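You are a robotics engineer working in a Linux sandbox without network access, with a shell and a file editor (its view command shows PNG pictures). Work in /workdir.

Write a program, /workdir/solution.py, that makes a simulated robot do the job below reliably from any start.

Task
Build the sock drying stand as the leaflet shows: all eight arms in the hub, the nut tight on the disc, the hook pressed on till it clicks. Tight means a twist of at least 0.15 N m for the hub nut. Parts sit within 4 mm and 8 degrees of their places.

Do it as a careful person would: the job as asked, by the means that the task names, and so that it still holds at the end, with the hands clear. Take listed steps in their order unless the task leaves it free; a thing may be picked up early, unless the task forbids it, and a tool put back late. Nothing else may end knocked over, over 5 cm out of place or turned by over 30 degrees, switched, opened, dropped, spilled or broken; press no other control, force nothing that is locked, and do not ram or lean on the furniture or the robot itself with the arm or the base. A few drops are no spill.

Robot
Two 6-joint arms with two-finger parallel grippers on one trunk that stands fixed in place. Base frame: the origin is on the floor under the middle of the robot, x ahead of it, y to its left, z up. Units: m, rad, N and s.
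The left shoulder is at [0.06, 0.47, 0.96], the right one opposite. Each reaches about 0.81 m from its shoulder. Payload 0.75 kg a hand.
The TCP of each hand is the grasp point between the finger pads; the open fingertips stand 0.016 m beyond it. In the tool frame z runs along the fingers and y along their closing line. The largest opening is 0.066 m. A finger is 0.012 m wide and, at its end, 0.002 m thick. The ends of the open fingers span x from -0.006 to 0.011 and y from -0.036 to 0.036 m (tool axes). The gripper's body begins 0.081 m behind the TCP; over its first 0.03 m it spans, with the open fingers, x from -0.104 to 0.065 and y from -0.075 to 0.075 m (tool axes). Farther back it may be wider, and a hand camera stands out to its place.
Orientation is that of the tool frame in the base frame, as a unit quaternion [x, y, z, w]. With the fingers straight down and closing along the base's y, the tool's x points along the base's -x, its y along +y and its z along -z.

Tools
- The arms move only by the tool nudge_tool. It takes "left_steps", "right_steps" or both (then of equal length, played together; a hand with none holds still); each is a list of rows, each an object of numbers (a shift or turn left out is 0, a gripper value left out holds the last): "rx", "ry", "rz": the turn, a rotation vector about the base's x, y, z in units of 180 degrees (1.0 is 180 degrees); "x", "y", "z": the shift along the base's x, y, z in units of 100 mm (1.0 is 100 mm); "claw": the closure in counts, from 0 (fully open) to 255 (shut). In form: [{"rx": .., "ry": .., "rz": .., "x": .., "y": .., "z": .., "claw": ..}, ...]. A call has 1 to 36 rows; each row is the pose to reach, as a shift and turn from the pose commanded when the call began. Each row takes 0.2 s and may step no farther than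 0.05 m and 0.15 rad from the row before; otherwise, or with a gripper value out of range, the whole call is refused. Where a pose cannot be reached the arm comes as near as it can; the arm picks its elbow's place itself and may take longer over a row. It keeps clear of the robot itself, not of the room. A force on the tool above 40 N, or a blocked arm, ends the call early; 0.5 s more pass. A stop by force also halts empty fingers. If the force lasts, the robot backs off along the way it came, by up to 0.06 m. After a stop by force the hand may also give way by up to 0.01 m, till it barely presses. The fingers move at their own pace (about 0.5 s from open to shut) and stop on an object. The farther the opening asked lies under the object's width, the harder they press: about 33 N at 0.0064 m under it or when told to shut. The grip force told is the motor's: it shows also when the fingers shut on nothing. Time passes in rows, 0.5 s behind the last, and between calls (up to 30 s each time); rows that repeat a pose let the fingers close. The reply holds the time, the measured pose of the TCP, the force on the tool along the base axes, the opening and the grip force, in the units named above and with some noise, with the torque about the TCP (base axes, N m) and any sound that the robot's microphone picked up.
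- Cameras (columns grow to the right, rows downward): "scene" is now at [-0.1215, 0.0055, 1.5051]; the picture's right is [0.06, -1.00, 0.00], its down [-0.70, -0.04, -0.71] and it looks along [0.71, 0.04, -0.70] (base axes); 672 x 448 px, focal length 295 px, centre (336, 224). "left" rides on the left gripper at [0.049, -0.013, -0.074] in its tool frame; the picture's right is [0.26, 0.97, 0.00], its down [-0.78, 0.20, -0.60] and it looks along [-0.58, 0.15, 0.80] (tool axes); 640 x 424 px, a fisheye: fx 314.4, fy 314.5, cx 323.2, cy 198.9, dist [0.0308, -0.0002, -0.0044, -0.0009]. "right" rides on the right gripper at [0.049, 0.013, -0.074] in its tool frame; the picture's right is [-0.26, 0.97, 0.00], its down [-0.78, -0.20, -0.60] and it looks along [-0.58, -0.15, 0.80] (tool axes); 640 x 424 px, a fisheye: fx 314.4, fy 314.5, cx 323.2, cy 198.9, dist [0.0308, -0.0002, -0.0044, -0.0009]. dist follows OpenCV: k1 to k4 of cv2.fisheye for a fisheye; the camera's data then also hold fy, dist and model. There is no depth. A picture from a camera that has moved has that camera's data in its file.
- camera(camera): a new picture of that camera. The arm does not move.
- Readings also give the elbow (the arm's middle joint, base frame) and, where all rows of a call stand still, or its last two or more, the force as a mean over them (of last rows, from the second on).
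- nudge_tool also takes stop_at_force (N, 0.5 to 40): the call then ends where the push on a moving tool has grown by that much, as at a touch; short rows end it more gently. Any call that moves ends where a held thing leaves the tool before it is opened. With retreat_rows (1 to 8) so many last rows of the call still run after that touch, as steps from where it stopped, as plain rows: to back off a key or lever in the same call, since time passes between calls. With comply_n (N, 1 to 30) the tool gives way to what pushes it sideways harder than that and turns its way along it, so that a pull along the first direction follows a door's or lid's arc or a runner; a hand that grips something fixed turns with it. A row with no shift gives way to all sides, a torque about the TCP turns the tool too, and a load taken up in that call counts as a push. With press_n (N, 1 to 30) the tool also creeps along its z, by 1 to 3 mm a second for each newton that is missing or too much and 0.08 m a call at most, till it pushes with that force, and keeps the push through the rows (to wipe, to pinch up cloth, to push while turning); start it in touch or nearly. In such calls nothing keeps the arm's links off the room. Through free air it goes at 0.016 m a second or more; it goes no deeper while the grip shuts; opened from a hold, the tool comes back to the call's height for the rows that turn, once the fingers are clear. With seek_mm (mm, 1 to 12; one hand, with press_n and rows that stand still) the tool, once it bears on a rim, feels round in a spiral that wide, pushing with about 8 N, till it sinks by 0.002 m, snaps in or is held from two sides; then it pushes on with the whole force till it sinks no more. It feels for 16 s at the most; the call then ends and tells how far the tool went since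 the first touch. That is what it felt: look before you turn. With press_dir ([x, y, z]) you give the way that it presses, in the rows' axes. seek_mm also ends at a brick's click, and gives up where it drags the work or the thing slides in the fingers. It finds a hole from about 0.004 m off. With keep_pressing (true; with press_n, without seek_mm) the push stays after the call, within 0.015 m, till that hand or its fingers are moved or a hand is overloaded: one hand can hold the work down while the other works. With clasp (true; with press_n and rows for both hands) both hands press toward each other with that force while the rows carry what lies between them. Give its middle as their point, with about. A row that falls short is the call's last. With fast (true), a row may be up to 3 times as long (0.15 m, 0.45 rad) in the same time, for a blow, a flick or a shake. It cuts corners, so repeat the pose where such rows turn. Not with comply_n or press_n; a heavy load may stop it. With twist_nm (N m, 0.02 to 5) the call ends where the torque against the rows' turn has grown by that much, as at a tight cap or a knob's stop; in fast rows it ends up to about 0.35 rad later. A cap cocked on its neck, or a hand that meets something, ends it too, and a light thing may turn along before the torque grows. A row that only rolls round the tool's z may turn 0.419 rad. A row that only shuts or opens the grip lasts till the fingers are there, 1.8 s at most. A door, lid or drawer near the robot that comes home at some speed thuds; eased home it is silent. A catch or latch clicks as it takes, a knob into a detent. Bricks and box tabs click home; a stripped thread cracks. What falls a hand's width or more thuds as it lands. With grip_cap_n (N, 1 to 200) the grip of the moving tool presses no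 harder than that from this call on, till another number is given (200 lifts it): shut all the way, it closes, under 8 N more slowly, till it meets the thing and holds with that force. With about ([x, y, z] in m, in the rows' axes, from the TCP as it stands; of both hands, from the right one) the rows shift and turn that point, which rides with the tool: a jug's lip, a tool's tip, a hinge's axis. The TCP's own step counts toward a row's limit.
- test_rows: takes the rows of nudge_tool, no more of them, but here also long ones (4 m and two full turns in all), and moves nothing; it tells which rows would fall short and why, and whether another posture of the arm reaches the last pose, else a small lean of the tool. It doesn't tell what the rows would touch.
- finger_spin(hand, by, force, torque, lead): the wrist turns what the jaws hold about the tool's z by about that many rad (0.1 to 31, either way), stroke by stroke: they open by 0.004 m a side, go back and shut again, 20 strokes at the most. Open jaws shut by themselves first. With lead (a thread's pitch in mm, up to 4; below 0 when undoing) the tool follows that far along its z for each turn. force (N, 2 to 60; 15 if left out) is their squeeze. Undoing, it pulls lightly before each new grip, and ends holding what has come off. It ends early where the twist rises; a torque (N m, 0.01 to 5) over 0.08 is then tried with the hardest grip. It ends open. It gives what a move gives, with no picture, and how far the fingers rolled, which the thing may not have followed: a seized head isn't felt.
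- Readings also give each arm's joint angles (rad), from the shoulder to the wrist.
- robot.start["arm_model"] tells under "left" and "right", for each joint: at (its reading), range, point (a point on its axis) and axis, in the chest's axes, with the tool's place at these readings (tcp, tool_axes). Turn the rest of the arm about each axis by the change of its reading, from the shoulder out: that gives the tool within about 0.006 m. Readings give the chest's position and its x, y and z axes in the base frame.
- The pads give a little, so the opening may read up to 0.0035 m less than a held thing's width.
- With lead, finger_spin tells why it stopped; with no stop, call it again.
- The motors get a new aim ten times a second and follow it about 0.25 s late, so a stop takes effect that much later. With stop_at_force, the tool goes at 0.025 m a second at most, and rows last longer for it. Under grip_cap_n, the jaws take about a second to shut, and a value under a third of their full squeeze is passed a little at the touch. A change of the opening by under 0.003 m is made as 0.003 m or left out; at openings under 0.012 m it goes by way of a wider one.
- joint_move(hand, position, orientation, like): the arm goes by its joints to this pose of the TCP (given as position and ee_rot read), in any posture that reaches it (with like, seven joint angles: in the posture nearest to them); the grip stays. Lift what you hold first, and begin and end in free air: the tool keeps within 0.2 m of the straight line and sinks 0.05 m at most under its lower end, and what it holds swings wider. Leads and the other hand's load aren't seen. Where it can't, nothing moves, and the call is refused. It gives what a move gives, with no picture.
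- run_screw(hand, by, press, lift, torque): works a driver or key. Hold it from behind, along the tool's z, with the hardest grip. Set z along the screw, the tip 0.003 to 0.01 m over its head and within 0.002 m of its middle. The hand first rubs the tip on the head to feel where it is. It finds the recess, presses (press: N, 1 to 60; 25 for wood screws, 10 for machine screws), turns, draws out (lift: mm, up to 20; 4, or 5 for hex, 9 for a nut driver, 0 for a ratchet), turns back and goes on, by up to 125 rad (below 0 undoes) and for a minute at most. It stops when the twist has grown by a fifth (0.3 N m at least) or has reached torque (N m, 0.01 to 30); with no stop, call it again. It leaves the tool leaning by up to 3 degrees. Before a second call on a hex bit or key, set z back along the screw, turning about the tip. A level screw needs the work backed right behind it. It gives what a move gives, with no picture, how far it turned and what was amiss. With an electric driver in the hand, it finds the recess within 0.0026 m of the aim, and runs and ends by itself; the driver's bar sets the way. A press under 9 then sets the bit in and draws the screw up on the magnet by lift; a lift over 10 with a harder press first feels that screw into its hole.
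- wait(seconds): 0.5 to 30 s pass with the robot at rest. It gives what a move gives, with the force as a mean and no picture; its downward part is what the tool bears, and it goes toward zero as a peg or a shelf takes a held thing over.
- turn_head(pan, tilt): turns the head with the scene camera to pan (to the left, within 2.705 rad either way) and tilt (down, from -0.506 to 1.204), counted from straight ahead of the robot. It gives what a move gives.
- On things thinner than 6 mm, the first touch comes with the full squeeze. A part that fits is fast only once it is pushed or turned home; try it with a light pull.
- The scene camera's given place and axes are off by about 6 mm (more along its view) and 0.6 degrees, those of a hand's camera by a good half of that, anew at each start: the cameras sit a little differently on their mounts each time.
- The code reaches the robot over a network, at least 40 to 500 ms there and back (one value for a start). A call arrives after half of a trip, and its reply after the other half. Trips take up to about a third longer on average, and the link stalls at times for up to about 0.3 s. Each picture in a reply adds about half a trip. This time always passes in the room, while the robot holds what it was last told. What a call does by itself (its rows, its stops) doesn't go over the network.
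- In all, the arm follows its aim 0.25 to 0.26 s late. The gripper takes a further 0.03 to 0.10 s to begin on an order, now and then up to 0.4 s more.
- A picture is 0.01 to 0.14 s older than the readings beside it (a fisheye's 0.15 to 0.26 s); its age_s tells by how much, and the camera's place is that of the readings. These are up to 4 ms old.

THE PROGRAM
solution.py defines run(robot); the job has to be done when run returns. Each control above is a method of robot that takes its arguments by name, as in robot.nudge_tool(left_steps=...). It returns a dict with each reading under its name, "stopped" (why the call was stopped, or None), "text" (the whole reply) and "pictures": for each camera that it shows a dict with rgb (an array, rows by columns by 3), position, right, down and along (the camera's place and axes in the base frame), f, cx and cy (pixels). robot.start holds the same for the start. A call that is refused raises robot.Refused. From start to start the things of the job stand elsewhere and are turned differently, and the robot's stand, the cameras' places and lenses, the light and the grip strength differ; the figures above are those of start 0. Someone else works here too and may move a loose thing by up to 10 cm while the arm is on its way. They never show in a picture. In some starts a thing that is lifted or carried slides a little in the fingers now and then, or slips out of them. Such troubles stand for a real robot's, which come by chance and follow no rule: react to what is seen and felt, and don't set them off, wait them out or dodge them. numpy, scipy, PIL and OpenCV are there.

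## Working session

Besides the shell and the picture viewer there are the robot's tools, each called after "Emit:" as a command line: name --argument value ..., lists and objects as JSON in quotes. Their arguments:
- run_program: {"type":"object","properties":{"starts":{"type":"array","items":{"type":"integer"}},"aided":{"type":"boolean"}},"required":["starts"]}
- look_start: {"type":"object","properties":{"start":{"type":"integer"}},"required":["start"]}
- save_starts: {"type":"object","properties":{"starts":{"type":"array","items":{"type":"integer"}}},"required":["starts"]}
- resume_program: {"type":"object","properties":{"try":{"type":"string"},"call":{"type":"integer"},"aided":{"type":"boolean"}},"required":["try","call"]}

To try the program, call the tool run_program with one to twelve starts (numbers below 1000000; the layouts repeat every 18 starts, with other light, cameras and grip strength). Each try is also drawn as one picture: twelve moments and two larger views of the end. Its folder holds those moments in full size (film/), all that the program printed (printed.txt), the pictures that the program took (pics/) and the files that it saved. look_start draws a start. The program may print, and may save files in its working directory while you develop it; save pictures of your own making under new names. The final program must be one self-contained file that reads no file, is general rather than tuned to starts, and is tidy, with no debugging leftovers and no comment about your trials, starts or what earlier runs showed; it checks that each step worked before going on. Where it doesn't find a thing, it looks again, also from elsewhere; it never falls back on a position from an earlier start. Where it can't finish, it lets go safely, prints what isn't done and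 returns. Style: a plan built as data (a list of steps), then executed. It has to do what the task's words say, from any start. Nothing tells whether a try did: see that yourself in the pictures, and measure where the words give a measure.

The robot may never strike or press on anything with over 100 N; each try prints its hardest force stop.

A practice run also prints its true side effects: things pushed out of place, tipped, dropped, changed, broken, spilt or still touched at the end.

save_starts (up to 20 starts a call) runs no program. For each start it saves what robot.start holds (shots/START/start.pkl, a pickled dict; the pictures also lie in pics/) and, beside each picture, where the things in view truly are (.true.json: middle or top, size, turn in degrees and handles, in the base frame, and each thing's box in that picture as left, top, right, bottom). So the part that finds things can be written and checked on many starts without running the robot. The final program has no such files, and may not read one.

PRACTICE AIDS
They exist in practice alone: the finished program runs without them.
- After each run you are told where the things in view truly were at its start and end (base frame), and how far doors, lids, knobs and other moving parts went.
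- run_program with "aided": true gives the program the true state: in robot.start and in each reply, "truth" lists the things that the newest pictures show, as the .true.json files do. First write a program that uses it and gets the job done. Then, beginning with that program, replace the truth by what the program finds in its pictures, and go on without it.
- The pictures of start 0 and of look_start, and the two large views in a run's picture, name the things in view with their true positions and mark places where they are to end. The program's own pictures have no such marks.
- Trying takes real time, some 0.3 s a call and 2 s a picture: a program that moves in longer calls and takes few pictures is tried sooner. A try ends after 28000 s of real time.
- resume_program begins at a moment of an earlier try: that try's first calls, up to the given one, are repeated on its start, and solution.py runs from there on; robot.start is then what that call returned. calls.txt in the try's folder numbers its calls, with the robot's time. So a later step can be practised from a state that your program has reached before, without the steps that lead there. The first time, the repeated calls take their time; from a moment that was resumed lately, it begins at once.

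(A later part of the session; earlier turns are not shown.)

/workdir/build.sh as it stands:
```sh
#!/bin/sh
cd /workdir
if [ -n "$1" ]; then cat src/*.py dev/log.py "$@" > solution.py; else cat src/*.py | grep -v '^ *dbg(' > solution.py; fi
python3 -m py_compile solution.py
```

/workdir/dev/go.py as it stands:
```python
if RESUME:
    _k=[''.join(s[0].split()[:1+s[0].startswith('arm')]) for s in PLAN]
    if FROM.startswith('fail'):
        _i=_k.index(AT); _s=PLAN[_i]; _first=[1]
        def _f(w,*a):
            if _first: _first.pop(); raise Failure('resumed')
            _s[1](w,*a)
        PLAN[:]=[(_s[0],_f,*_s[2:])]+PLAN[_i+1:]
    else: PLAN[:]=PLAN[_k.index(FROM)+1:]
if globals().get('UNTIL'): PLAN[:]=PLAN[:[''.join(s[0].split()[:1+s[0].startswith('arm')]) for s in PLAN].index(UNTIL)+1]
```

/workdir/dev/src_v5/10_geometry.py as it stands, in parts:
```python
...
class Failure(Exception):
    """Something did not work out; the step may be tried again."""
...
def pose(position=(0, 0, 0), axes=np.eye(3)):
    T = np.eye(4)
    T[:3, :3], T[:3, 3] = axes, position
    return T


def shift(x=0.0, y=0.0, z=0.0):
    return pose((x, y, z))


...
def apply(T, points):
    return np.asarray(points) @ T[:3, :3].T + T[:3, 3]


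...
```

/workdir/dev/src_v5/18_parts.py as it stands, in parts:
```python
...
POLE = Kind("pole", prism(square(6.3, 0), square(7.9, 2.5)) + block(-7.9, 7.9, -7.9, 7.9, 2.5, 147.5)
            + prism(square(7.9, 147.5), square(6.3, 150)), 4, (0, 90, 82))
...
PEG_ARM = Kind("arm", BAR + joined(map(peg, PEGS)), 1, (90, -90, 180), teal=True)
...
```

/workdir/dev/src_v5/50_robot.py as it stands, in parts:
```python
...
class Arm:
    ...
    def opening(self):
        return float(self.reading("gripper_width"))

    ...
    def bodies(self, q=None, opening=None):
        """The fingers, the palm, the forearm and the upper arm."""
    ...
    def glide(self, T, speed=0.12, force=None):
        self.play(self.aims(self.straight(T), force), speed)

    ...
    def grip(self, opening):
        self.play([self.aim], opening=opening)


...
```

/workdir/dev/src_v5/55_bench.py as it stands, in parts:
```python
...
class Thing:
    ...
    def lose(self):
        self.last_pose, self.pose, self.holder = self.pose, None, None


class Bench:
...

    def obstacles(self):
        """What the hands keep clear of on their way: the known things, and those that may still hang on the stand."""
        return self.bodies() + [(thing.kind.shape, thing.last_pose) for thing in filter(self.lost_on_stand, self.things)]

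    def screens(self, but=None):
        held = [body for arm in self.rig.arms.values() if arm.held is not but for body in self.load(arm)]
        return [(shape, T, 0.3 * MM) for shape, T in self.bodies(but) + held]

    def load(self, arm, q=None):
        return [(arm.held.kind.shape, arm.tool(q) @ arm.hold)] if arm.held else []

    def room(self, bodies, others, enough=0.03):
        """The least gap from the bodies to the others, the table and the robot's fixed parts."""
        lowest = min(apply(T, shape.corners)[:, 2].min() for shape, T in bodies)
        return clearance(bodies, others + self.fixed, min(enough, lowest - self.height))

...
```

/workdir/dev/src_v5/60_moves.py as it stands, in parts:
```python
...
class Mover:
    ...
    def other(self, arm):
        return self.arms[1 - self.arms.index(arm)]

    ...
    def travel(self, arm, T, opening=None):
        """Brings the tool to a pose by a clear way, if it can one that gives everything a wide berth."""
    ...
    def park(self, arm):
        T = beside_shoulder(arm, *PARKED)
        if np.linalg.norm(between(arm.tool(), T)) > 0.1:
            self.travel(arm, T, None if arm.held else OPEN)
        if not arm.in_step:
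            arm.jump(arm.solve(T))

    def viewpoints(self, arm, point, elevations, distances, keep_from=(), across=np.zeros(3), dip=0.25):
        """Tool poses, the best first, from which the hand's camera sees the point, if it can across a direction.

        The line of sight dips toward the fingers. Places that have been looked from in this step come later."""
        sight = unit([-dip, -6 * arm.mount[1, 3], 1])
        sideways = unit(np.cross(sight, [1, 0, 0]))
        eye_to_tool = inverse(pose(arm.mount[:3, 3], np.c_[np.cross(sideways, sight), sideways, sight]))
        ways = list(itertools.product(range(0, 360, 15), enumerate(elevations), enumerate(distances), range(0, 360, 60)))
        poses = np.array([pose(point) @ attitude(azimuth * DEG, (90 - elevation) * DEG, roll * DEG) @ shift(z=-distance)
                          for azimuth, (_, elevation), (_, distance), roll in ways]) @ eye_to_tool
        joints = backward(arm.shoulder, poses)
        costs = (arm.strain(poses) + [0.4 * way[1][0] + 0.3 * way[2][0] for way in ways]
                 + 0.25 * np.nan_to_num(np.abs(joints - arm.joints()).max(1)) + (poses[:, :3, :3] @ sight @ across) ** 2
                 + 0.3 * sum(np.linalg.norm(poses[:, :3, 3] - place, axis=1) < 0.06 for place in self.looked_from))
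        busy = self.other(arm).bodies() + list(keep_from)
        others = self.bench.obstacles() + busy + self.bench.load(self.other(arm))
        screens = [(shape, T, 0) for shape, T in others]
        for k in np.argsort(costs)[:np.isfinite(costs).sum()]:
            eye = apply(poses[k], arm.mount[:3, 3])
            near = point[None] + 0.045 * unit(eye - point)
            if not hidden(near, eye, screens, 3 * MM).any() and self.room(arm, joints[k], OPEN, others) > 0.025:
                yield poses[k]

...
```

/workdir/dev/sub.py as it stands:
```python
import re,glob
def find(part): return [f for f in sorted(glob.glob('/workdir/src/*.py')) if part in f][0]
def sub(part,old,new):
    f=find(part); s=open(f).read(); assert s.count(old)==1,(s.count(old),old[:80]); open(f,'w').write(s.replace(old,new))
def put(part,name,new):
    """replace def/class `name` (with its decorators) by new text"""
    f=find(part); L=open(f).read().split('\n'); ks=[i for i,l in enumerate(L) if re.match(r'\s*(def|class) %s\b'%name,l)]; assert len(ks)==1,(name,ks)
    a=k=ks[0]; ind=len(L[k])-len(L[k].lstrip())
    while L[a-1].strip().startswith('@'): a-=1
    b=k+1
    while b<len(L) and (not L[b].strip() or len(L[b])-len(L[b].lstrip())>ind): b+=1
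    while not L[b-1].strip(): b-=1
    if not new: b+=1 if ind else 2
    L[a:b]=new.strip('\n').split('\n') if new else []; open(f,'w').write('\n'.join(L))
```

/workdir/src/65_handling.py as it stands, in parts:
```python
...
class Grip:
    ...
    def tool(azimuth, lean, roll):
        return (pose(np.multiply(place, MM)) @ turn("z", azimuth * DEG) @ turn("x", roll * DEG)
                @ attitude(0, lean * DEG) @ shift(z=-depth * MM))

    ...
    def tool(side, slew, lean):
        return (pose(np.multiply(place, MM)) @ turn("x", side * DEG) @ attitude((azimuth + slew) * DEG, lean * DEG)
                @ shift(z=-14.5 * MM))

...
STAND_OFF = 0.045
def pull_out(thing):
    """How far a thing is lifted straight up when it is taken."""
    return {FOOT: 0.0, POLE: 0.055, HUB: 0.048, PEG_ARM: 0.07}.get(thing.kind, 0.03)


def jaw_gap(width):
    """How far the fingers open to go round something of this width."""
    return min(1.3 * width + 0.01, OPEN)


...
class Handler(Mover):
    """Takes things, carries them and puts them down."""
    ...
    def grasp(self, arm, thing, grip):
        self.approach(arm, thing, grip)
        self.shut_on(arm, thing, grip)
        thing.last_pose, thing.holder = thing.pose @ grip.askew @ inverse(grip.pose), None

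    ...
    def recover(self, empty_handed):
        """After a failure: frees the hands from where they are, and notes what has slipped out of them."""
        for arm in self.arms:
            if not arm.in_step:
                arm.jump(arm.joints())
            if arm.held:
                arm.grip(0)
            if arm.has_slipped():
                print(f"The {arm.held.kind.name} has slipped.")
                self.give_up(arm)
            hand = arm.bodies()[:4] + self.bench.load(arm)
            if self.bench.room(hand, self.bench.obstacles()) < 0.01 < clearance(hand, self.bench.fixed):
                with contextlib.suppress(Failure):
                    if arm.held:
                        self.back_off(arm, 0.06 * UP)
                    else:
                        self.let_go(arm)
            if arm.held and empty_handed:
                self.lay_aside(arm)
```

```bash
cd /workdir && python3 - <<'EOF'
exec(open('dev/sub.py').read())
put('55_','obstacles','''
    def obstacles(self):
        """What the hands keep clear of on their way: the known things, and lost ones where they stood or would land."""
        known, lost = self.bodies(), []
        for thing in self.things:
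            shape, T = thing.kind.shape, thing.last_pose
            if thing.pose is None and T is not None:
                in_the_air = self.room([(shape, T)], known) > 0.01
                lost.append((shape, shift(z=in_the_air * (self.height - apply(T, shape.corners)[:, 2].min())) @ T))
        return known + lost
''')
sub('60_','''        busy = self.other(arm).bodies() + list(keep_from)
        others = self.bench.obstacles() + busy + self.bench.load(self.other(arm))
        screens = [(shape, T, 0) for shape, T in others]
''','''        busy = self.other(arm).bodies() + self.bench.load(self.other(arm)) + list(keep_from)
        others = self.bench.obstacles() + busy
        screens = [(shape, T, 0) for shape, T in self.bench.bodies() + busy]
''')
EOF
cat dev/drop.py; cat dev/jam.py | head -40
```

```text
_take=Handler.take; _dropped=set()
def _take_and_drop(self,arm,thing,grip):
    if thing in _dropped: return _take(self,arm,thing,grip)
    _dropped.add(thing); self.grasp(arm,thing,grip)
    arm.glide(shift(z=pull_out(thing)*np.random.uniform(0.65,1) if thing.kind is PEG_ARM else 0.05)@arm.tool(),0.07)
    arm.grip(arm.opening()+0.005); raise Failure('test drop')
Handler.take=_take_and_drop
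_insert=Builder.insert; _n=[]; _roll=[]; _slip=[]
def _insert_again(self,thing,joint):
    first=thing.kind is PEG_ARM and joint not in _n
    if first: _n.append(joint); _slip[:]=[1] if len(_n) in (2,3,5) else []
    _insert(self,thing,joint)
    if first and len(_n) in (1,4):
        dbg('TEST again',len(_n)); _roll[:]=[0.2*(-1)**len(_n)]; _insert(self,thing,joint)
Builder.insert=_insert_again
_refit=Bench.refit
def _rolled(self,thing,views,spread,frame=None,wider=None):
    found=_refit(self,thing,views,spread,frame,wider)
    if found and _roll and thing.kind is PEG_ARM: thing.pose=thing.pose@shift(z=0.008)@turn('x',_roll.pop())@shift(z=-0.008); dbg('TEST rolled')
    return found
Bench.refit=_rolled
_push=Builder.push_home
def _slipping(arm,joint,home):
    if _slip: _slip.pop(); dbg('TEST slip at %.1f'%(1e3*(arm.tool()[2,3]-home[2,3]))); arm.grip(0.02); arm.glide(shift(z=0.014)@arm.tool()); arm.hold=inverse(arm.tool())@shift(z=-0.014)@arm.tool()@arm.hold; arm.width=None; raise Failure('test slip')
    return _push(arm,joint,home)
Builder.push_home=staticmethod(_slipping)
UNTIL='arm6'
```

```bash
cd /workdir && cat > dev/lose.py <<'EOF'
_approach=Handler.approach; _lost=[]
def _nth(seen,thing): return sum(t.kind is thing.kind for t in seen)
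def _approach_and_lose(self,arm,thing,grip):
    if thing not in _lost:
        _lost.append(thing)
        if _nth(_lost,thing) in (1,5):
            self.park(self.other(arm))
            if thing.kind is not POLE: self.travel(arm,thing.pose@grip.askew@shift(z=-STAND_OFF),jaw_gap(grip.width))
            thing.lose(); raise Failure('TEST lost')
    _approach(self,arm,thing,grip)
Handler.approach=_approach_and_lose
_take=Handler.take; _dropped=[]
def _take_and_drop(self,arm,thing,grip):
    if thing in _dropped: return _take(self,arm,thing,grip)
    _dropped.append(thing)
    if thing.kind is PEG_ARM and _nth(_dropped,thing) not in (2,6): return _take(self,arm,thing,grip)
    self.grasp(arm,thing,grip)
    arm.glide(shift(z=pull_out(thing)*np.random.uniform(0.15,1))@arm.tool(),0.07)
    arm.grip(arm.opening()+0.005); raise Failure('TEST drop')
Handler.take=_take_and_drop
EOF
./build.sh dev/lose.py dev/go.py
```

```text
(no output)
```

Emit:
run_program --starts '[96,101,102,106,107,109]' --aided true

```text
start 96: the program ran to its end; ended at 1464 s after 836 calls; force stops 0; side effects: none; picture: runs/064_start96/film.png
truly, at the start (base frame, m): sock stand foot middle [0.571, -0.045, 0.768], turned -134.0 degrees; square pole middle [0.638, -0.422, 0.821], turned -77.0 degrees; sock stand hub middle [0.615, -0.351, 0.794], turned -104.0 degrees; peg arm middle [0.417, 0.183, 0.782], turned -80.0 degrees; peg arm middle [0.452, 0.189, 0.782], turned -80.0 degrees; peg arm middle [0.488, 0.195, 0.782], turned -80.0 degrees; peg arm middle [0.523, 0.202, 0.782], turned -80.0 degrees; peg arm middle [0.559, 0.208, 0.782], turned -80.0 degrees; peg arm middle [0.594, 0.214, 0.782], turned -80.0 degrees; peg arm middle [0.629, 0.221, 0.782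], turned -80.0 degrees; peg arm middle [0.665, 0.227, 0.782], turned -80.0 degrees; locking disc middle [0.468, -0.353, 0.751], turned 155.0 degrees; hub nut middle [0.369, -0.394, 0.752], turned -21.0 degrees; sock stand hook middle [0.54, -0.337, 0.752], turned 108.0 degrees
truly, at the end (base frame, m): sock stand foot middle [0.385, -0.011, 0.768], turned -129.0 degrees; square pole middle [0.384, -0.011, 0.829], turned -39.0 degrees; sock stand hub middle [0.384, -0.011, 0.914], turned -39.0 degrees; peg arm middle [0.303, -0.018, 0.91], turned -175.0 degrees; peg arm middle [0.436, 0.052, 0.91], turned 50.0 degrees; peg arm middle [0.376, 0.07, 0.91], turned 95.0 degrees; peg arm middle [0.322, 0.041, 0.91], turned 140.0 degrees; peg arm middle [0.393, -0.092, 0.91], turned -85.0 degrees; peg arm middle [0.447, -0.063, 0.91], turned -40.0 degrees; peg arm middle [0.466, -0.003, 0.91], turned 5.0 degrees; peg arm middle [0.333, -0.074, 0.91], turned -130.0 degrees; locking disc middle [0.384, -0.011, 0.947], turned 27.0 degrees; hub nut middle [0.384, -0.011, 0.966], turned -62.0 degrees; sock stand hook middle [0.384, -0.011, 1.002], turned -171.0 degrees
The stand is built.

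start 101: the program ran to its end; ended at 1407 s after 809 calls; force stops 0; side effects: none; picture: runs/064_start101/film.png
truly, at the start (base frame, m): sock stand foot middle [0.486, 0.056, 0.767], turned 100.0 degrees; square pole middle [0.511, -0.359, 0.82], turned -88.0 degrees; sock stand hub middle [0.3, -0.486, 0.766], turned 165.0 degrees; peg arm middle [0.323, 0.284, 0.781], turned -81.0 degrees; peg arm middle [0.359, 0.29, 0.781], turned -81.0 degrees; peg arm middle [0.394, 0.295, 0.781], turned -81.0 degrees; peg arm middle [0.43, 0.301, 0.781], turned -81.0 degrees; peg arm middle [0.465, 0.307, 0.781], turned -81.0 degrees; peg arm middle [0.501, 0.313, 0.781], turned -81.0 degrees; peg arm middle [0.536, 0.319, 0.781], turned -81.0 degrees; peg arm middle [0.572, 0.325, 0.781], turned -81.0 degrees; locking disc middle [0.413, -0.279, 0.75], turned 35.0 degrees; hub nut middle [0.595, -0.289, 0.751], turned -44.0 degrees; sock stand hook middle [0.294, -0.29, 0.752], turned 3.0 degrees; arm board middle [0.448, 0.3, 0.768], turned -81.0 degrees; hub board middle [0.419, -0.317, 0.751], turned -88.0 degrees
truly, at the end (base frame, m): sock stand foot middle [0.351, 0.045, 0.767], turned 100.0 degrees; square pole middle [0.351, 0.044, 0.828], turned -80.0 degrees; sock stand hub middle [0.35, 0.045, 0.914], turned -80.0 degrees; peg arm middle [0.27, 0.032, 0.909], turned -171.0 degrees; peg arm middle [0.338, 0.125, 0.909], turned 99.0 degrees; peg arm middle [0.431, 0.057, 0.909], turned 9.0 degrees; peg arm middle [0.359, -0.036, 0.909], turned -85.0 degrees; peg arm middle [0.3, -0.019, 0.909], turned -130.0 degrees; peg arm middle [0.286, 0.094, 0.909], turned 142.0 degrees; peg arm middle [0.414, -0.006, 0.909], turned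 -40.0 degrees; peg arm middle [0.398, 0.11, 0.909], turned 53.0 degrees; locking disc middle [0.35, 0.045, 0.946], turned -146.0 degrees; hub nut middle [0.35, 0.045, 0.965], turned -32.0 degrees; sock stand hook middle [0.35, 0.044, 1.001], turned -154.0 degrees
The stand is built.

start 102: the program ran to its end; ended at 1471 s after 796 calls; force stops 0; side effects: none; picture: runs/064_start102/film.png
truly, at the start (base frame, m): sock stand foot middle [0.366, 0.004, 0.766], turned 27.0 degrees; square pole middle [0.517, -0.328, 0.818], turned -81.0 degrees; sock stand hub middle [0.438, -0.251, 0.792], turned 55.0 degrees; peg arm middle [0.258, 0.255, 0.779], turned -91.0 degrees; peg arm middle [0.293, 0.255, 0.779], turned -91.0 degrees; peg arm middle [0.329, 0.254, 0.779], turned -91.0 degrees; peg arm middle [0.365, 0.254, 0.779], turned -91.0 degrees; peg arm middle [0.401, 0.253, 0.779], turned -91.0 degrees; peg arm middle [0.437, 0.253, 0.779], turned -91.0 degrees; peg arm middle [0.473, 0.252, 0.779], turned -91.0 degrees; peg arm middle [0.509, 0.252, 0.779], turned -91.0 degrees; locking disc middle [0.545, -0.213, 0.746], turned 27.0 degrees; hub nut middle [0.29, -0.344, 0.751], turned 141.0 degrees; sock stand hook middle [0.296, -0.419, 0.742], turned 20.0 degrees; arm board middle [0.383, 0.249, 0.766], turned -91.0 degrees; hub board middle [0.421, -0.299, 0.749], turned -81.0 degrees
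truly, at the end (base frame, m): sock stand foot middle [0.29, 0.012, 0.766], turned 15.0 degrees; square pole middle [0.29, 0.012, 0.826], turned -75.0 degrees; sock stand hub middle [0.29, 0.012, 0.912], turned -75.0 degrees; peg arm middle [0.271, 0.091, 0.907], turned 103.0 degrees; peg arm middle [0.21, -0.007, 0.907], turned -167.0 degrees; peg arm middle [0.246, -0.057, 0.907], turned -123.0 degrees; peg arm middle [0.369, 0.032, 0.907], turned 14.0 degrees; peg arm middle [0.308, -0.067, 0.907], turned -78.0 degrees; peg arm middle [0.22, 0.054, 0.907], turned 148.0 degrees; peg arm middle [0.358, -0.032, 0.907], turned -33.0 degrees; peg arm middle [0.332, 0.081, 0.907], turned 58.0 degrees; locking disc middle [0.29, 0.012, 0.944], turned 5.0 degrees; hub nut middle [0.29, 0.012, 0.963], turned 2.0 degrees; sock stand hook middle [0.289, 0.012, 0.999], turned -141.0 degrees
The stand is built.

start 106: the program ran to its end; ended at 1409 s after 830 calls; force stops 0; side effects: none; picture: runs/064_start106/film.png
truly, at the start (base frame, m): sock stand foot middle [0.542, 0.059, 0.77], turned -78.0 degrees; square pole middle [0.661, -0.255, 0.822], turned -73.0 degrees; sock stand hub middle [0.55, -0.268, 0.796], turned 144.0 degrees; peg arm middle [0.351, 0.361, 0.783], turned -99.0 degrees; peg arm middle [0.387, 0.355, 0.783], turned -99.0 degrees; peg arm middle [0.422, 0.349, 0.783], turned -99.0 degrees; peg arm middle [0.458, 0.343, 0.783], turned -99.0 degrees; peg arm middle [0.493, 0.337, 0.783], turned -99.0 degrees; peg arm middle [0.529, 0.331, 0.783], turned -99.0 degrees; peg arm middle [0.565, 0.326, 0.783], turned -99.0 degrees; peg arm middle [0.6, 0.32, 0.783], turned -99.0 degrees; locking disc middle [0.683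, -0.182, 0.75], turned 23.0 degrees; hub nut middle [0.385, -0.338, 0.754], turned 164.0 degrees; sock stand hook middle [0.608, -0.215, 0.754], turned -127.0 degrees; arm board middle [0.475, 0.336, 0.77], turned -99.0 degrees; hub board middle [0.562, -0.238, 0.753], turned -73.0 degrees
truly, at the end (base frame, m): sock stand foot middle [0.387, 0.067, 0.77], turned -69.0 degrees; square pole middle [0.387, 0.066, 0.83], turned -69.0 degrees; sock stand hub middle [0.387, 0.067, 0.916], turned 111.0 degrees; peg arm middle [0.352, -0.007, 0.911], turned -116.0 degrees; peg arm middle [0.36, 0.143, 0.911], turned 109.0 degrees; peg arm middle [0.311, 0.039, 0.911], turned -160.0 degrees; peg arm middle [0.414, -0.01, 0.911], turned -72.0 degrees; peg arm middle [0.464, 0.095, 0.911], turned 20.0 degrees; peg arm middle [0.313, 0.101, 0.911], turned 155.0 degrees; peg arm middle [0.461, 0.032, 0.911], turned -25.0 degrees; peg arm middle [0.422, 0.14, 0.911], turned 64.0 degrees; locking disc middle [0.387, 0.066, 0.948], turned 84.0 degrees; hub nut middle [0.387, 0.067, 0.967], turned 66.0 degrees; sock stand hook middle [0.387, 0.067, 1.003], turned 180.0 degrees
The stand is built.

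start 107: the program ran to its end; ended at 1207 s after 765 calls; force stops 0; side effects: none; picture: runs/064_start107/film.png
truly, at the start (base frame, m): sock stand foot middle [0.448, 0.078, 0.769], turned -37.0 degrees; square pole middle [0.506, -0.307, 0.822], turned -86.0 degrees; sock stand hub middle [0.448, -0.194, 0.795], turned -51.0 degrees; peg arm middle [0.282, 0.406, 0.783], turned -94.0 degrees; peg arm middle [0.318, 0.403, 0.783], turned -94.0 degrees; peg arm middle [0.354, 0.4, 0.783], turned -94.0 degrees; peg arm middle [0.39, 0.398, 0.783], turned -94.0 degrees; peg arm middle [0.425, 0.395, 0.783], turned -94.0 degrees; peg arm middle [0.461, 0.393, 0.783], turned -94.0 degrees; peg arm middle [0.497, 0.39, 0.783], turned -94.0 degrees; peg arm middle [0.533, 0.388, 0.783], turned -94.0 degrees; locking disc middle [0.293, -0.324, 0.752], turned 159.0 degrees; hub nut middle [0.249, -0.19, 0.753], turned -161.0 degrees; sock stand hook middle [0.398, -0.283, 0.753], turned 127.0 degrees; arm board middle [0.407, 0.392, 0.77], turned -94.0 degrees; hub board middle [0.413, -0.269, 0.753], turned -86.0 degrees
truly, at the end (base frame, m): sock stand foot middle [0.379, 0.06, 0.769], turned -48.0 degrees; square pole middle [0.379, 0.06, 0.83], turned -137.0 degrees; sock stand hub middle [0.379, 0.06, 0.915], turned -47.0 degrees; peg arm middle [0.46, 0.056, 0.911], turned -4.0 degrees; peg arm middle [0.324, 0.121, 0.911], turned 132.0 degrees; peg arm middle [0.374, -0.021, 0.911], turned -93.0 degrees; peg arm middle [0.434, 0.0, 0.911], turned -48.0 degrees; peg arm middle [0.319, 0.005, 0.911], turned -138.0 degrees; peg arm middle [0.439, 0.115, 0.911], turned 41.0 degrees; peg arm middle [0.297, 0.064, 0.911],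 turned 177.0 degrees; peg arm middle [0.383, 0.142, 0.911], turned 86.0 degrees; locking disc middle [0.378, 0.061, 0.948], turned -55.0 degrees; hub nut middle [0.379, 0.06, 0.967], turned 48.0 degrees; sock stand hook middle [0.378, 0.061, 1.003], turned 100.0 degrees; arm board middle [0.4, 0.394, 0.77], turned -93.0 degrees
The stand is built.

start 109: the program ran to its end; ended at 1690 s after 775 calls; force stops 0; side effects: none; picture: runs/064_start109/film.png
truly, at the start (base frame, m): sock stand foot middle [0.583, 0.127, 0.775], turned -110.0 degrees; square pole middle [0.671, -0.217, 0.827], turned -88.0 degrees; sock stand hub middle [0.659, -0.149, 0.801], turned -77.0 degrees; peg arm middle [0.412, 0.355, 0.788], turned -81.0 degrees; peg arm middle [0.447, 0.361, 0.788], turned -81.0 degrees; peg arm middle [0.483, 0.366, 0.788], turned -81.0 degrees; peg arm middle [0.519, 0.372, 0.788], turned -81.0 degrees; peg arm middle [0.554, 0.377, 0.788], turned -81.0 degrees; peg arm middle [0.59, 0.383, 0.788], turned -81.0 degrees; peg arm middle [0.625, 0.389, 0.788], turned -81.0 degrees; peg arm middle [0.661, 0.394, 0.788], turned -81.0 degrees; locking disc middle [0.414, -0.146, 0.749], turned -138.0 degrees; hub nut middle [0.561, -0.116, 0.767], turned -168.0 degrees; arm board middle [0.537, 0.371, 0.775], turned -81.0 degrees; hub board middle [0.579, -0.175, 0.758], turned -88.0 degrees
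truly, at the end (base frame, m): sock stand foot middle [0.449, 0.105, 0.775], turned -120.0 degrees; square pole middle [0.449, 0.105, 0.835], turned -30.0 degrees; sock stand hub middle [0.449, 0.105, 0.921], turned -30.0 degrees; peg arm middle [0.37, 0.086, 0.916], turned -167.0 degrees; peg arm middle [0.43, 0.184, 0.916], turned 103.0 degrees; peg arm middle [0.467, 0.026, 0.916], turned -77.0 degrees; peg arm middle [0.528, 0.125, 0.916], turned 13.0 degrees; peg arm middle [0.379, 0.147, 0.916], turned 149.0 degrees; peg arm middle [0.491, 0.175, 0.916], turned 59.0 degrees; peg arm middle [0.407, 0.035, 0.916], turned -121.0 degrees; peg arm middle [0.518, 0.063, 0.916], turned -32.0 degrees; locking disc middle [0.449, 0.105, 0.953], turned -67.0 degrees; hub nut middle [0.449, 0.105, 0.973], turned 170.0 degrees; sock stand hook middle [0.448, 0.105, 1.008], turned -175.0 degrees
The stand is built.
```

```bash
cd /workdir; for d in $(ls -d runs/* | tail -6); do echo $d $(grep -c "TEST lost\.$" $d/dbg.txt) $(grep -c "TEST drop\.$" $d/dbg.txt); grep -E "Trouble|Error|CRASH|Looking" $d/dbg.txt | grep -v TEST | cut -c1-150 | sed 's/  */ /g'; done
```

```text
runs/064_start101 8 2
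[279 v77 522s] PRINT Trouble with 'arm 2 into the hub': the arm does not find its way in.
[484 v126 860s] PRINT Trouble with 'arm 8 into the hub': the arm is not where it was.
runs/064_start102 8 2
[507 v137 974s] PRINT Trouble with 'disc onto the hub': the disc does not find its way in.
runs/064_start106 8 2
[380 v106 670s] PRINT Trouble with 'arm 6 into the hub': stopped in row 8 (left hand): the held thing left the tool; the commanded pose is now the mea
[448 v121 792s] PRINT Trouble with 'arm 7 into the hub': the arm is not where it was.
[489 v132 854s] PRINT Trouble with 'arm 8 into the hub': the arm is not where it was.
[603 v161 1066s] PRINT Trouble with 'nut tight on the disc': the nut sticks.
runs/064_start107 8 2
runs/064_start109 8 2
[727 v164 1586s] PRINT Trouble with 'hook pressed on till it clicks': the nut is not where it was.
runs/064_start96 8 2
[798 v168 1391s] PRINT Trouble with 'hook pressed on till it clicks': the hook is not where it was.
```

```bash
cd /workdir && sed -n '/^_take=/,$p' dev/lose.py | sed 's/if thing.kind is PEG_ARM and _nth(_dropped,thing) not in (2,6)/if thing.kind is PEG_ARM/' > dev/drop2.py && ./build.sh dev/drop2.py dev/go.py
```

```text
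(no output)
```

Emit:
run_program --starts '[96,99,100,106,109]' --aided true

```text
start 96: the program ran to its end; ended at 1331 s after 787 calls; force stops 0; side effects: none; picture: runs/065_start96/film.png
truly, at the start (base frame, m): sock stand foot middle [0.571, -0.045, 0.768], turned -134.0 degrees; square pole middle [0.638, -0.422, 0.821], turned -77.0 degrees; sock stand hub middle [0.615, -0.351, 0.794], turned -104.0 degrees; peg arm middle [0.417, 0.183, 0.782], turned -80.0 degrees; peg arm middle [0.452, 0.189, 0.782], turned -80.0 degrees; peg arm middle [0.488, 0.195, 0.782], turned -80.0 degrees; peg arm middle [0.523, 0.202, 0.782], turned -80.0 degrees; peg arm middle [0.559, 0.208, 0.782], turned -80.0 degrees; peg arm middle [0.594, 0.214, 0.782], turned -80.0 degrees; peg arm middle [0.629, 0.221, 0.782], turned -80.0 degrees; peg arm middle [0.665, 0.227, 0.782], turned -80.0 degrees; locking disc middle [0.468, -0.353, 0.751], turned 155.0 degrees; hub nut middle [0.369, -0.394, 0.752], turned -21.0 degrees; sock stand hook middle [0.54, -0.337, 0.752], turned 108.0 degrees
truly, at the end (base frame, m): sock stand foot middle [0.385, -0.01, 0.768], turned -120.0 degrees; square pole middle [0.385, -0.01, 0.829], turned -30.0 degrees; sock stand hub middle [0.385, -0.01, 0.914], turned -30.0 degrees; peg arm middle [0.306, -0.03, 0.91], turned -166.0 degrees; peg arm middle [0.425, 0.061, 0.91], turned 60.0 degrees; peg arm middle [0.364, 0.069, 0.91], turned 104.0 degrees; peg arm middle [0.315, 0.032, 0.91], turned 149.0 degrees; peg arm middle [0.406, -0.088, 0.91], turned -76.0 degrees; peg arm middle [0.344, -0.08, 0.91], turned -120.0 degrees; peg arm middle [0.464, 0.01, 0.91], turned 14.0 degrees; peg arm middle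 [0.455, -0.051, 0.91], turned -31.0 degrees; locking disc middle [0.385, -0.009, 0.947], turned -44.0 degrees; hub nut middle [0.385, -0.01, 0.966], turned -156.0 degrees; sock stand hook middle [0.385, -0.009, 1.002], turned 87.0 degrees
The pole has slipped.
The disc has slipped.
The nut has slipped.
The stand is built.

start 99: the program ran to its end; ended at 1229 s after 806 calls; force stops 0; side effects: none; picture: runs/065_start99/film.png
truly, at the start (base frame, m): sock stand foot middle [0.465, 0.025, 0.776], turned 145.0 degrees; square pole middle [0.606, -0.349, 0.828], turned -85.0 degrees; sock stand hub middle [0.484, -0.259, 0.802], turned -107.0 degrees; peg arm middle [0.303, 0.291, 0.789], turned -86.0 degrees; peg arm middle [0.339, 0.294, 0.789], turned -86.0 degrees; peg arm middle [0.375, 0.296, 0.789], turned -86.0 degrees; peg arm middle [0.41, 0.299, 0.789], turned -86.0 degrees; peg arm middle [0.446, 0.301, 0.789], turned -86.0 degrees; peg arm middle [0.482, 0.304, 0.789], turned -86.0 degrees; peg arm middle [0.518, 0.307, 0.789], turned -86.0 degrees; peg arm middle [0.554, 0.309, 0.789], turned -86.0 degrees; locking disc middle [0.355, -0.366, 0.75], turned 121.0 degrees; hub nut middle [0.654, -0.327, 0.761], turned -80.0 degrees; sock stand hook middle [0.587, -0.256, 0.76], turned -24.0 degrees; arm board middle [0.429, 0.296, 0.776], turned -86.0 degrees; hub board middle [0.512, -0.312, 0.759], turned -85.0 degrees
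truly, at the end (base frame, m): sock stand foot middle [0.343, 0.034, 0.776], turned 151.0 degrees; square pole middle [0.343, 0.034, 0.836], turned -29.0 degrees; sock stand hub middle [0.343, 0.034, 0.922], turned -118.0 degrees; peg arm middle [0.322, 0.112, 0.917], turned 105.0 degrees; peg arm middle [0.265, 0.012, 0.917], turned -165.0 degrees; peg arm middle [0.422, 0.055, 0.917], turned 15.0 degrees; peg arm middle [0.364, -0.045, 0.917], turned -75.0 degrees; peg arm middle [0.302, -0.037, 0.917], turned -120.0 degrees; peg arm middle [0.272, 0.073, 0.917], turned 150.0 degrees; peg arm middle [0.414, -0.006, 0.917], turned -29.0 degrees; peg arm middle [0.383, 0.104, 0.917], turned 60.0 degrees; locking disc middle [0.343, 0.034, 0.954], turned -46.0 degrees; hub nut middle [0.343, 0.034, 0.974], turned -127.0 degrees; sock stand hook middle [0.343, 0.033, 1.009], turned -163.0 degrees
The pole has slipped.
The hub has slipped.
The hub has slipped.
The hub has slipped.
The disc has slipped.
The nut has slipped.
The hook has slipped.
The stand is built.

start 100: the program ran to its end; ended at 373 s after 160 calls; force stops 0; side effects: none; picture: runs/065_start100/film.png
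truly, at the start (base frame, m): sock stand foot middle [0.476, 0.064, 0.778], turned -173.0 degrees; square pole middle [0.538, -0.276, 0.831], turned -79.0 degrees; sock stand hub middle [0.354, -0.228, 0.805], turned 24.0 degrees; peg arm middle [0.299, 0.333, 0.792], turned -95.0 degrees; peg arm middle [0.335, 0.33, 0.792], turned -95.0 degrees; peg arm middle [0.37, 0.326, 0.792], turned -95.0 degrees; peg arm middle [0.406, 0.323, 0.792], turned -95.0 degrees; peg arm middle [0.442, 0.32, 0.792], turned -95.0 degrees; peg arm middle [0.478, 0.317, 0.792], turned -95.0 degrees; peg arm middle [0.514, 0.314, 0.792], turned -95.0 degrees; peg arm middle [0.55, 0.311, 0.792], turned -95.0 degrees; locking disc middle [0.447, -0.25, 0.761], turned -31.0 degrees; hub nut middle [0.339, -0.379, 0.762], turned 87.0 degrees; sock stand hook middle [0.598, -0.249, 0.755], turned -94.0 degrees; arm board middle [0.424, 0.318, 0.779], turned -95.0 degrees; hub board middle [0.442, -0.249, 0.762], turned -79.0 degrees
truly, at the end (base frame, m): sock stand foot middle [0.388, 0.055, 0.778], turned -176.0 degrees; square pole middle [0.546, -0.316, 0.831], turned -88.0 degrees; sock stand hub middle [0.371, -0.233, 0.805], turned 15.0 degrees; peg arm middle [0.299, 0.333, 0.792], turned -95.0 degrees; peg arm middle [0.335, 0.33, 0.792], turned -95.0 degrees; peg arm middle [0.37, 0.326, 0.792], turned -95.0 degrees; peg arm middle [0.406, 0.323, 0.792], turned -95.0 degrees; peg arm middle [0.442, 0.32, 0.792], turned -95.0 degrees; peg arm middle [0.478, 0.317, 0.792], turned -95.0 degrees; peg arm middle [0.514, 0.314, 0.792], turned -95.0 degrees; peg arm middle [0.55, 0.311, 0.792], turned -95.0 degrees; locking disc middle [0.459, -0.269, 0.761], turned -40.0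 degrees; hub nut middle [0.339, -0.379, 0.762], turned 87.0 degrees; sock stand hook middle [0.608, -0.249, 0.755], turned -97.0 degrees; arm board middle [0.424, 0.318, 0.779], turned -95.0 degrees
The pole has slipped.
Not done: pole into the foot; hub onto the pole; order the p

start 106: the program ran to its end; ended at 1246 s after 772 calls; force stops 0; side effects: none; picture: runs/065_start106/film.png
truly, at the start (base frame, m): sock stand foot middle [0.542, 0.059, 0.77], turned -78.0 degrees; square pole middle [0.661, -0.255, 0.822], turned -73.0 degrees; sock stand hub middle [0.55, -0.268, 0.796], turned 144.0 degrees; peg arm middle [0.351, 0.361, 0.783], turned -99.0 degrees; peg arm middle [0.387, 0.355, 0.783], turned -99.0 degrees; peg arm middle [0.422, 0.349, 0.783], turned -99.0 degrees; peg arm middle [0.458, 0.343, 0.783], turned -99.0 degrees; peg arm middle [0.493, 0.337, 0.783], turned -99.0 degrees; peg arm middle [0.529, 0.331, 0.783], turned -99.0 degrees; peg arm middle [0.565, 0.326, 0.783], turned -99.0 degrees; peg arm middle [0.6, 0.32, 0.783], turned -99.0 degrees; locking disc middle [0.683, -0.182, 0.75], turned 23.0 degrees; hub nut middle [0.385, -0.338, 0.754], turned 164.0 degrees; sock stand hook middle [0.608, -0.215, 0.754], turned -127.0 degrees; arm board middle [0.475, 0.336, 0.77], turned -99.0 degrees; hub board middle [0.562, -0.238, 0.753], turned -73.0 degrees
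truly, at the end (base frame, m): sock stand foot middle [0.39, 0.069, 0.77], turned -84.0 degrees; square pole middle [0.39, 0.069, 0.83], turned 6.0 degrees; sock stand hub middle [0.39, 0.069, 0.916], turned 96.0 degrees; peg arm middle [0.327, 0.121, 0.911], turned 140.0 degrees; peg arm middle [0.384, 0.15, 0.911], turned 95.0 degrees; peg arm middle [0.309, 0.061, 0.911], turned -175.0 degrees; peg arm middle [0.397, -0.012, 0.911], turned -86.0 degrees; peg arm middle [0.471, 0.076, 0.911], turned 5.0 degrees; peg arm middle [0.338, 0.006, 0.911], turned -130.0 degrees; peg arm middle [0.453, 0.017, 0.911], turned -40.0 degrees; peg arm middle [0.442, 0.132, 0.911], turned 50.0 degrees; locking disc middle [0.39, 0.069, 0.948], turned 16.0 degrees; hub nut middle [0.39, 0.069, 0.967], turned -58.0 degrees; sock stand hook middle [0.39, 0.069, 1.003], turned 119.0 degrees
The hub has slipped.
The disc has slipped.
The hook has slipped.
The stand is built.

start 109: the program ran to its end; ended at 1210 s after 447 calls; force stops 0; side effects: sa hub on the floor; picture: runs/065_start109/film.png
truly, at the start (base frame, m): sock stand foot middle [0.583, 0.127, 0.775], turned -110.0 degrees; square pole middle [0.671, -0.217, 0.827], turned -88.0 degrees; sock stand hub middle [0.659, -0.149, 0.801], turned -77.0 degrees; peg arm middle [0.412, 0.355, 0.788], turned -81.0 degrees; peg arm middle [0.447, 0.361, 0.788], turned -81.0 degrees; peg arm middle [0.483, 0.366, 0.788], turned -81.0 degrees; peg arm middle [0.519, 0.372, 0.788], turned -81.0 degrees; peg arm middle [0.554, 0.377, 0.788], turned -81.0 degrees; peg arm middle [0.59, 0.383, 0.788], turned -81.0 degrees; peg arm middle [0.625, 0.389, 0.788], turned -81.0 degrees; peg arm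 middle [0.661, 0.394, 0.788], turned -81.0 degrees; locking disc middle [0.414, -0.146, 0.749], turned -138.0 degrees; hub nut middle [0.561, -0.116, 0.767], turned -168.0 degrees; arm board middle [0.537, 0.371, 0.775], turned -81.0 degrees; hub board middle [0.579, -0.175, 0.758], turned -88.0 degrees
truly, at the end (base frame, m): sock stand foot middle [0.452, 0.109, 0.775], turned -106.0 degrees; square pole middle [0.452, 0.109, 0.835], turned -16.0 degrees; peg arm middle [0.412, 0.355, 0.788], turned -81.0 degrees; peg arm middle [0.447, 0.361, 0.788], turned -81.0 degrees; peg arm middle [0.483, 0.366, 0.788], turned -81.0 degrees; peg arm middle [0.519, 0.372, 0.788], turned -81.0 degrees; peg arm middle [0.554, 0.377, 0.788], turned -81.0 degrees; peg arm middle [0.59, 0.383, 0.788], turned -81.0 degrees; peg arm middle [0.625, 0.389, 0.788], turned -81.0 degrees; peg arm middle [0.661, 0.394, 0.788], turned -81.0 degrees; locking disc middle [0.414, -0.146, 0.749], turned -138.0 degrees; hub nut middle [0.561, -0.116, 0.767], turned -168.0 degrees; sock stand hook middle [0.488, -0.256, 0.757], turned 30.0 degrees
The pole has slipped.
The hub has slipped.
Not done: hub onto the pole; order the pockets; arm 1 into t
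```

```bash
cd /workdir; for d in $(ls -d runs/* | tail -5); do echo $d $(grep -c "TEST drop\.$" $d/dbg.txt); grep -E "Trouble|Error|CRASH|Looking" $d/dbg.txt | grep -v TEST | cut -c1-150 | sed 's/  */ /g' | head -14; done
```

```text
runs/065_start100 1
[99 v36 203s] PRINT Trouble with 'pole into the foot': no grip brings the pole to its place.
[105 v39 221s] PRINT Trouble with 'pole into the foot': no grip brings the pole to its place.
[111 v42 236s] PRINT Trouble with 'pole into the foot': no grip brings the pole to its place.
[117 v45 252s] PRINT Trouble with 'pole into the foot': no grip brings the pole to its place.
[123 v48 269s] PRINT Trouble with 'pole into the foot': no grip brings the pole to its place.
[129 v51 283s] PRINT Trouble with 'pole into the foot': no grip brings the pole to its place.
[135 v54 299s] PRINT Trouble with 'pole into the foot': no grip brings the pole to its place.
[141 v57 314s] PRINT Trouble with 'pole into the foot': no grip brings the pole to its place.
[147 v60 328s] PRINT Trouble with 'pole into the foot': no grip brings the pole to its place.
[153 v63 344s] PRINT Trouble with 'pole into the foot': no grip brings the pole to its place.
[159 v66 361s] PRINT Trouble with 'pole into the foot': no grip brings the pole to its place.
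runs/065_start106 4
[382 v98 622s] PRINT Trouble with 'arm 7 into the hub': the arm is not where it was.
[427 v109 690s] PRINT Trouble with 'arm 8 into the hub': stopped in row 10 (left hand): the held thing left the tool; the commanded pose is now the me
[516 v132 848s] PRINT Trouble with 'nut tight on the disc': the nut is not where it was.
runs/065_start109 2
[187 v50 404s] PRINT Trouble with 'hub onto the pole': stopped (right hand): the held thing left the tool; the commanded pose is now the measured one.
[257 v82 572s] PRINT Trouble with 'hub onto the pole': no grip brings the hub to its place.
[272 v89 637s] PRINT Trouble with 'hub onto the pole': the hub is not where it was.
[302 v102 744s] PRINT Trouble with 'hub onto the pole': the hub is not where it was.
[323 v112 815s] PRINT Trouble with 'hub onto the pole': the hub is not where it was.
[332 v116 842s] PRINT Trouble with 'hub onto the pole': the hub is not where it was.
[364 v129 952s] PRINT Trouble with 'hub onto the pole': the hub is not where it was.
[421 v156 1112s] PRINT Trouble with 'hub onto the pole': the hub is nowhere to be seen.
[430 v160 1162s] PRINT Trouble with 'hub onto the pole': the hub is not where it was.
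[438 v164 1183s] PRINT Trouble with 'hub onto the pole': the hub is not where it was.
[446 v168 1203s] PRINT Trouble with 'hub onto the pole': the hub is not where it was.
runs/065_start96 5
[708 v138 1184s] PRINT Trouble with 'hook pressed on till it clicks': the hook cannot be placed as it is held.
[709 v138 1185s] PRINT Trouble with 'hook pressed on till it clicks': the hook cannot be placed as it is held.
[753 v148 1266s] PRINT Trouble with 'hook pressed on till it clicks': the fingers did not close on the hook.
runs/065_start99 5
[156 v48 274s] PRINT Trouble with 'hub onto the pole': the hub is not to be seen in the fingers.
[158 v48 278s] PRINT Trouble with 'hub onto the pole': stopped in row 9 (right hand): the held thing left the tool; the commanded pose is now the meas
[161 v48 282s] PRINT Trouble with 'hub onto the pole': stopped in row 6 (right hand): the held thing left the tool; the commanded pose is now the meas
```

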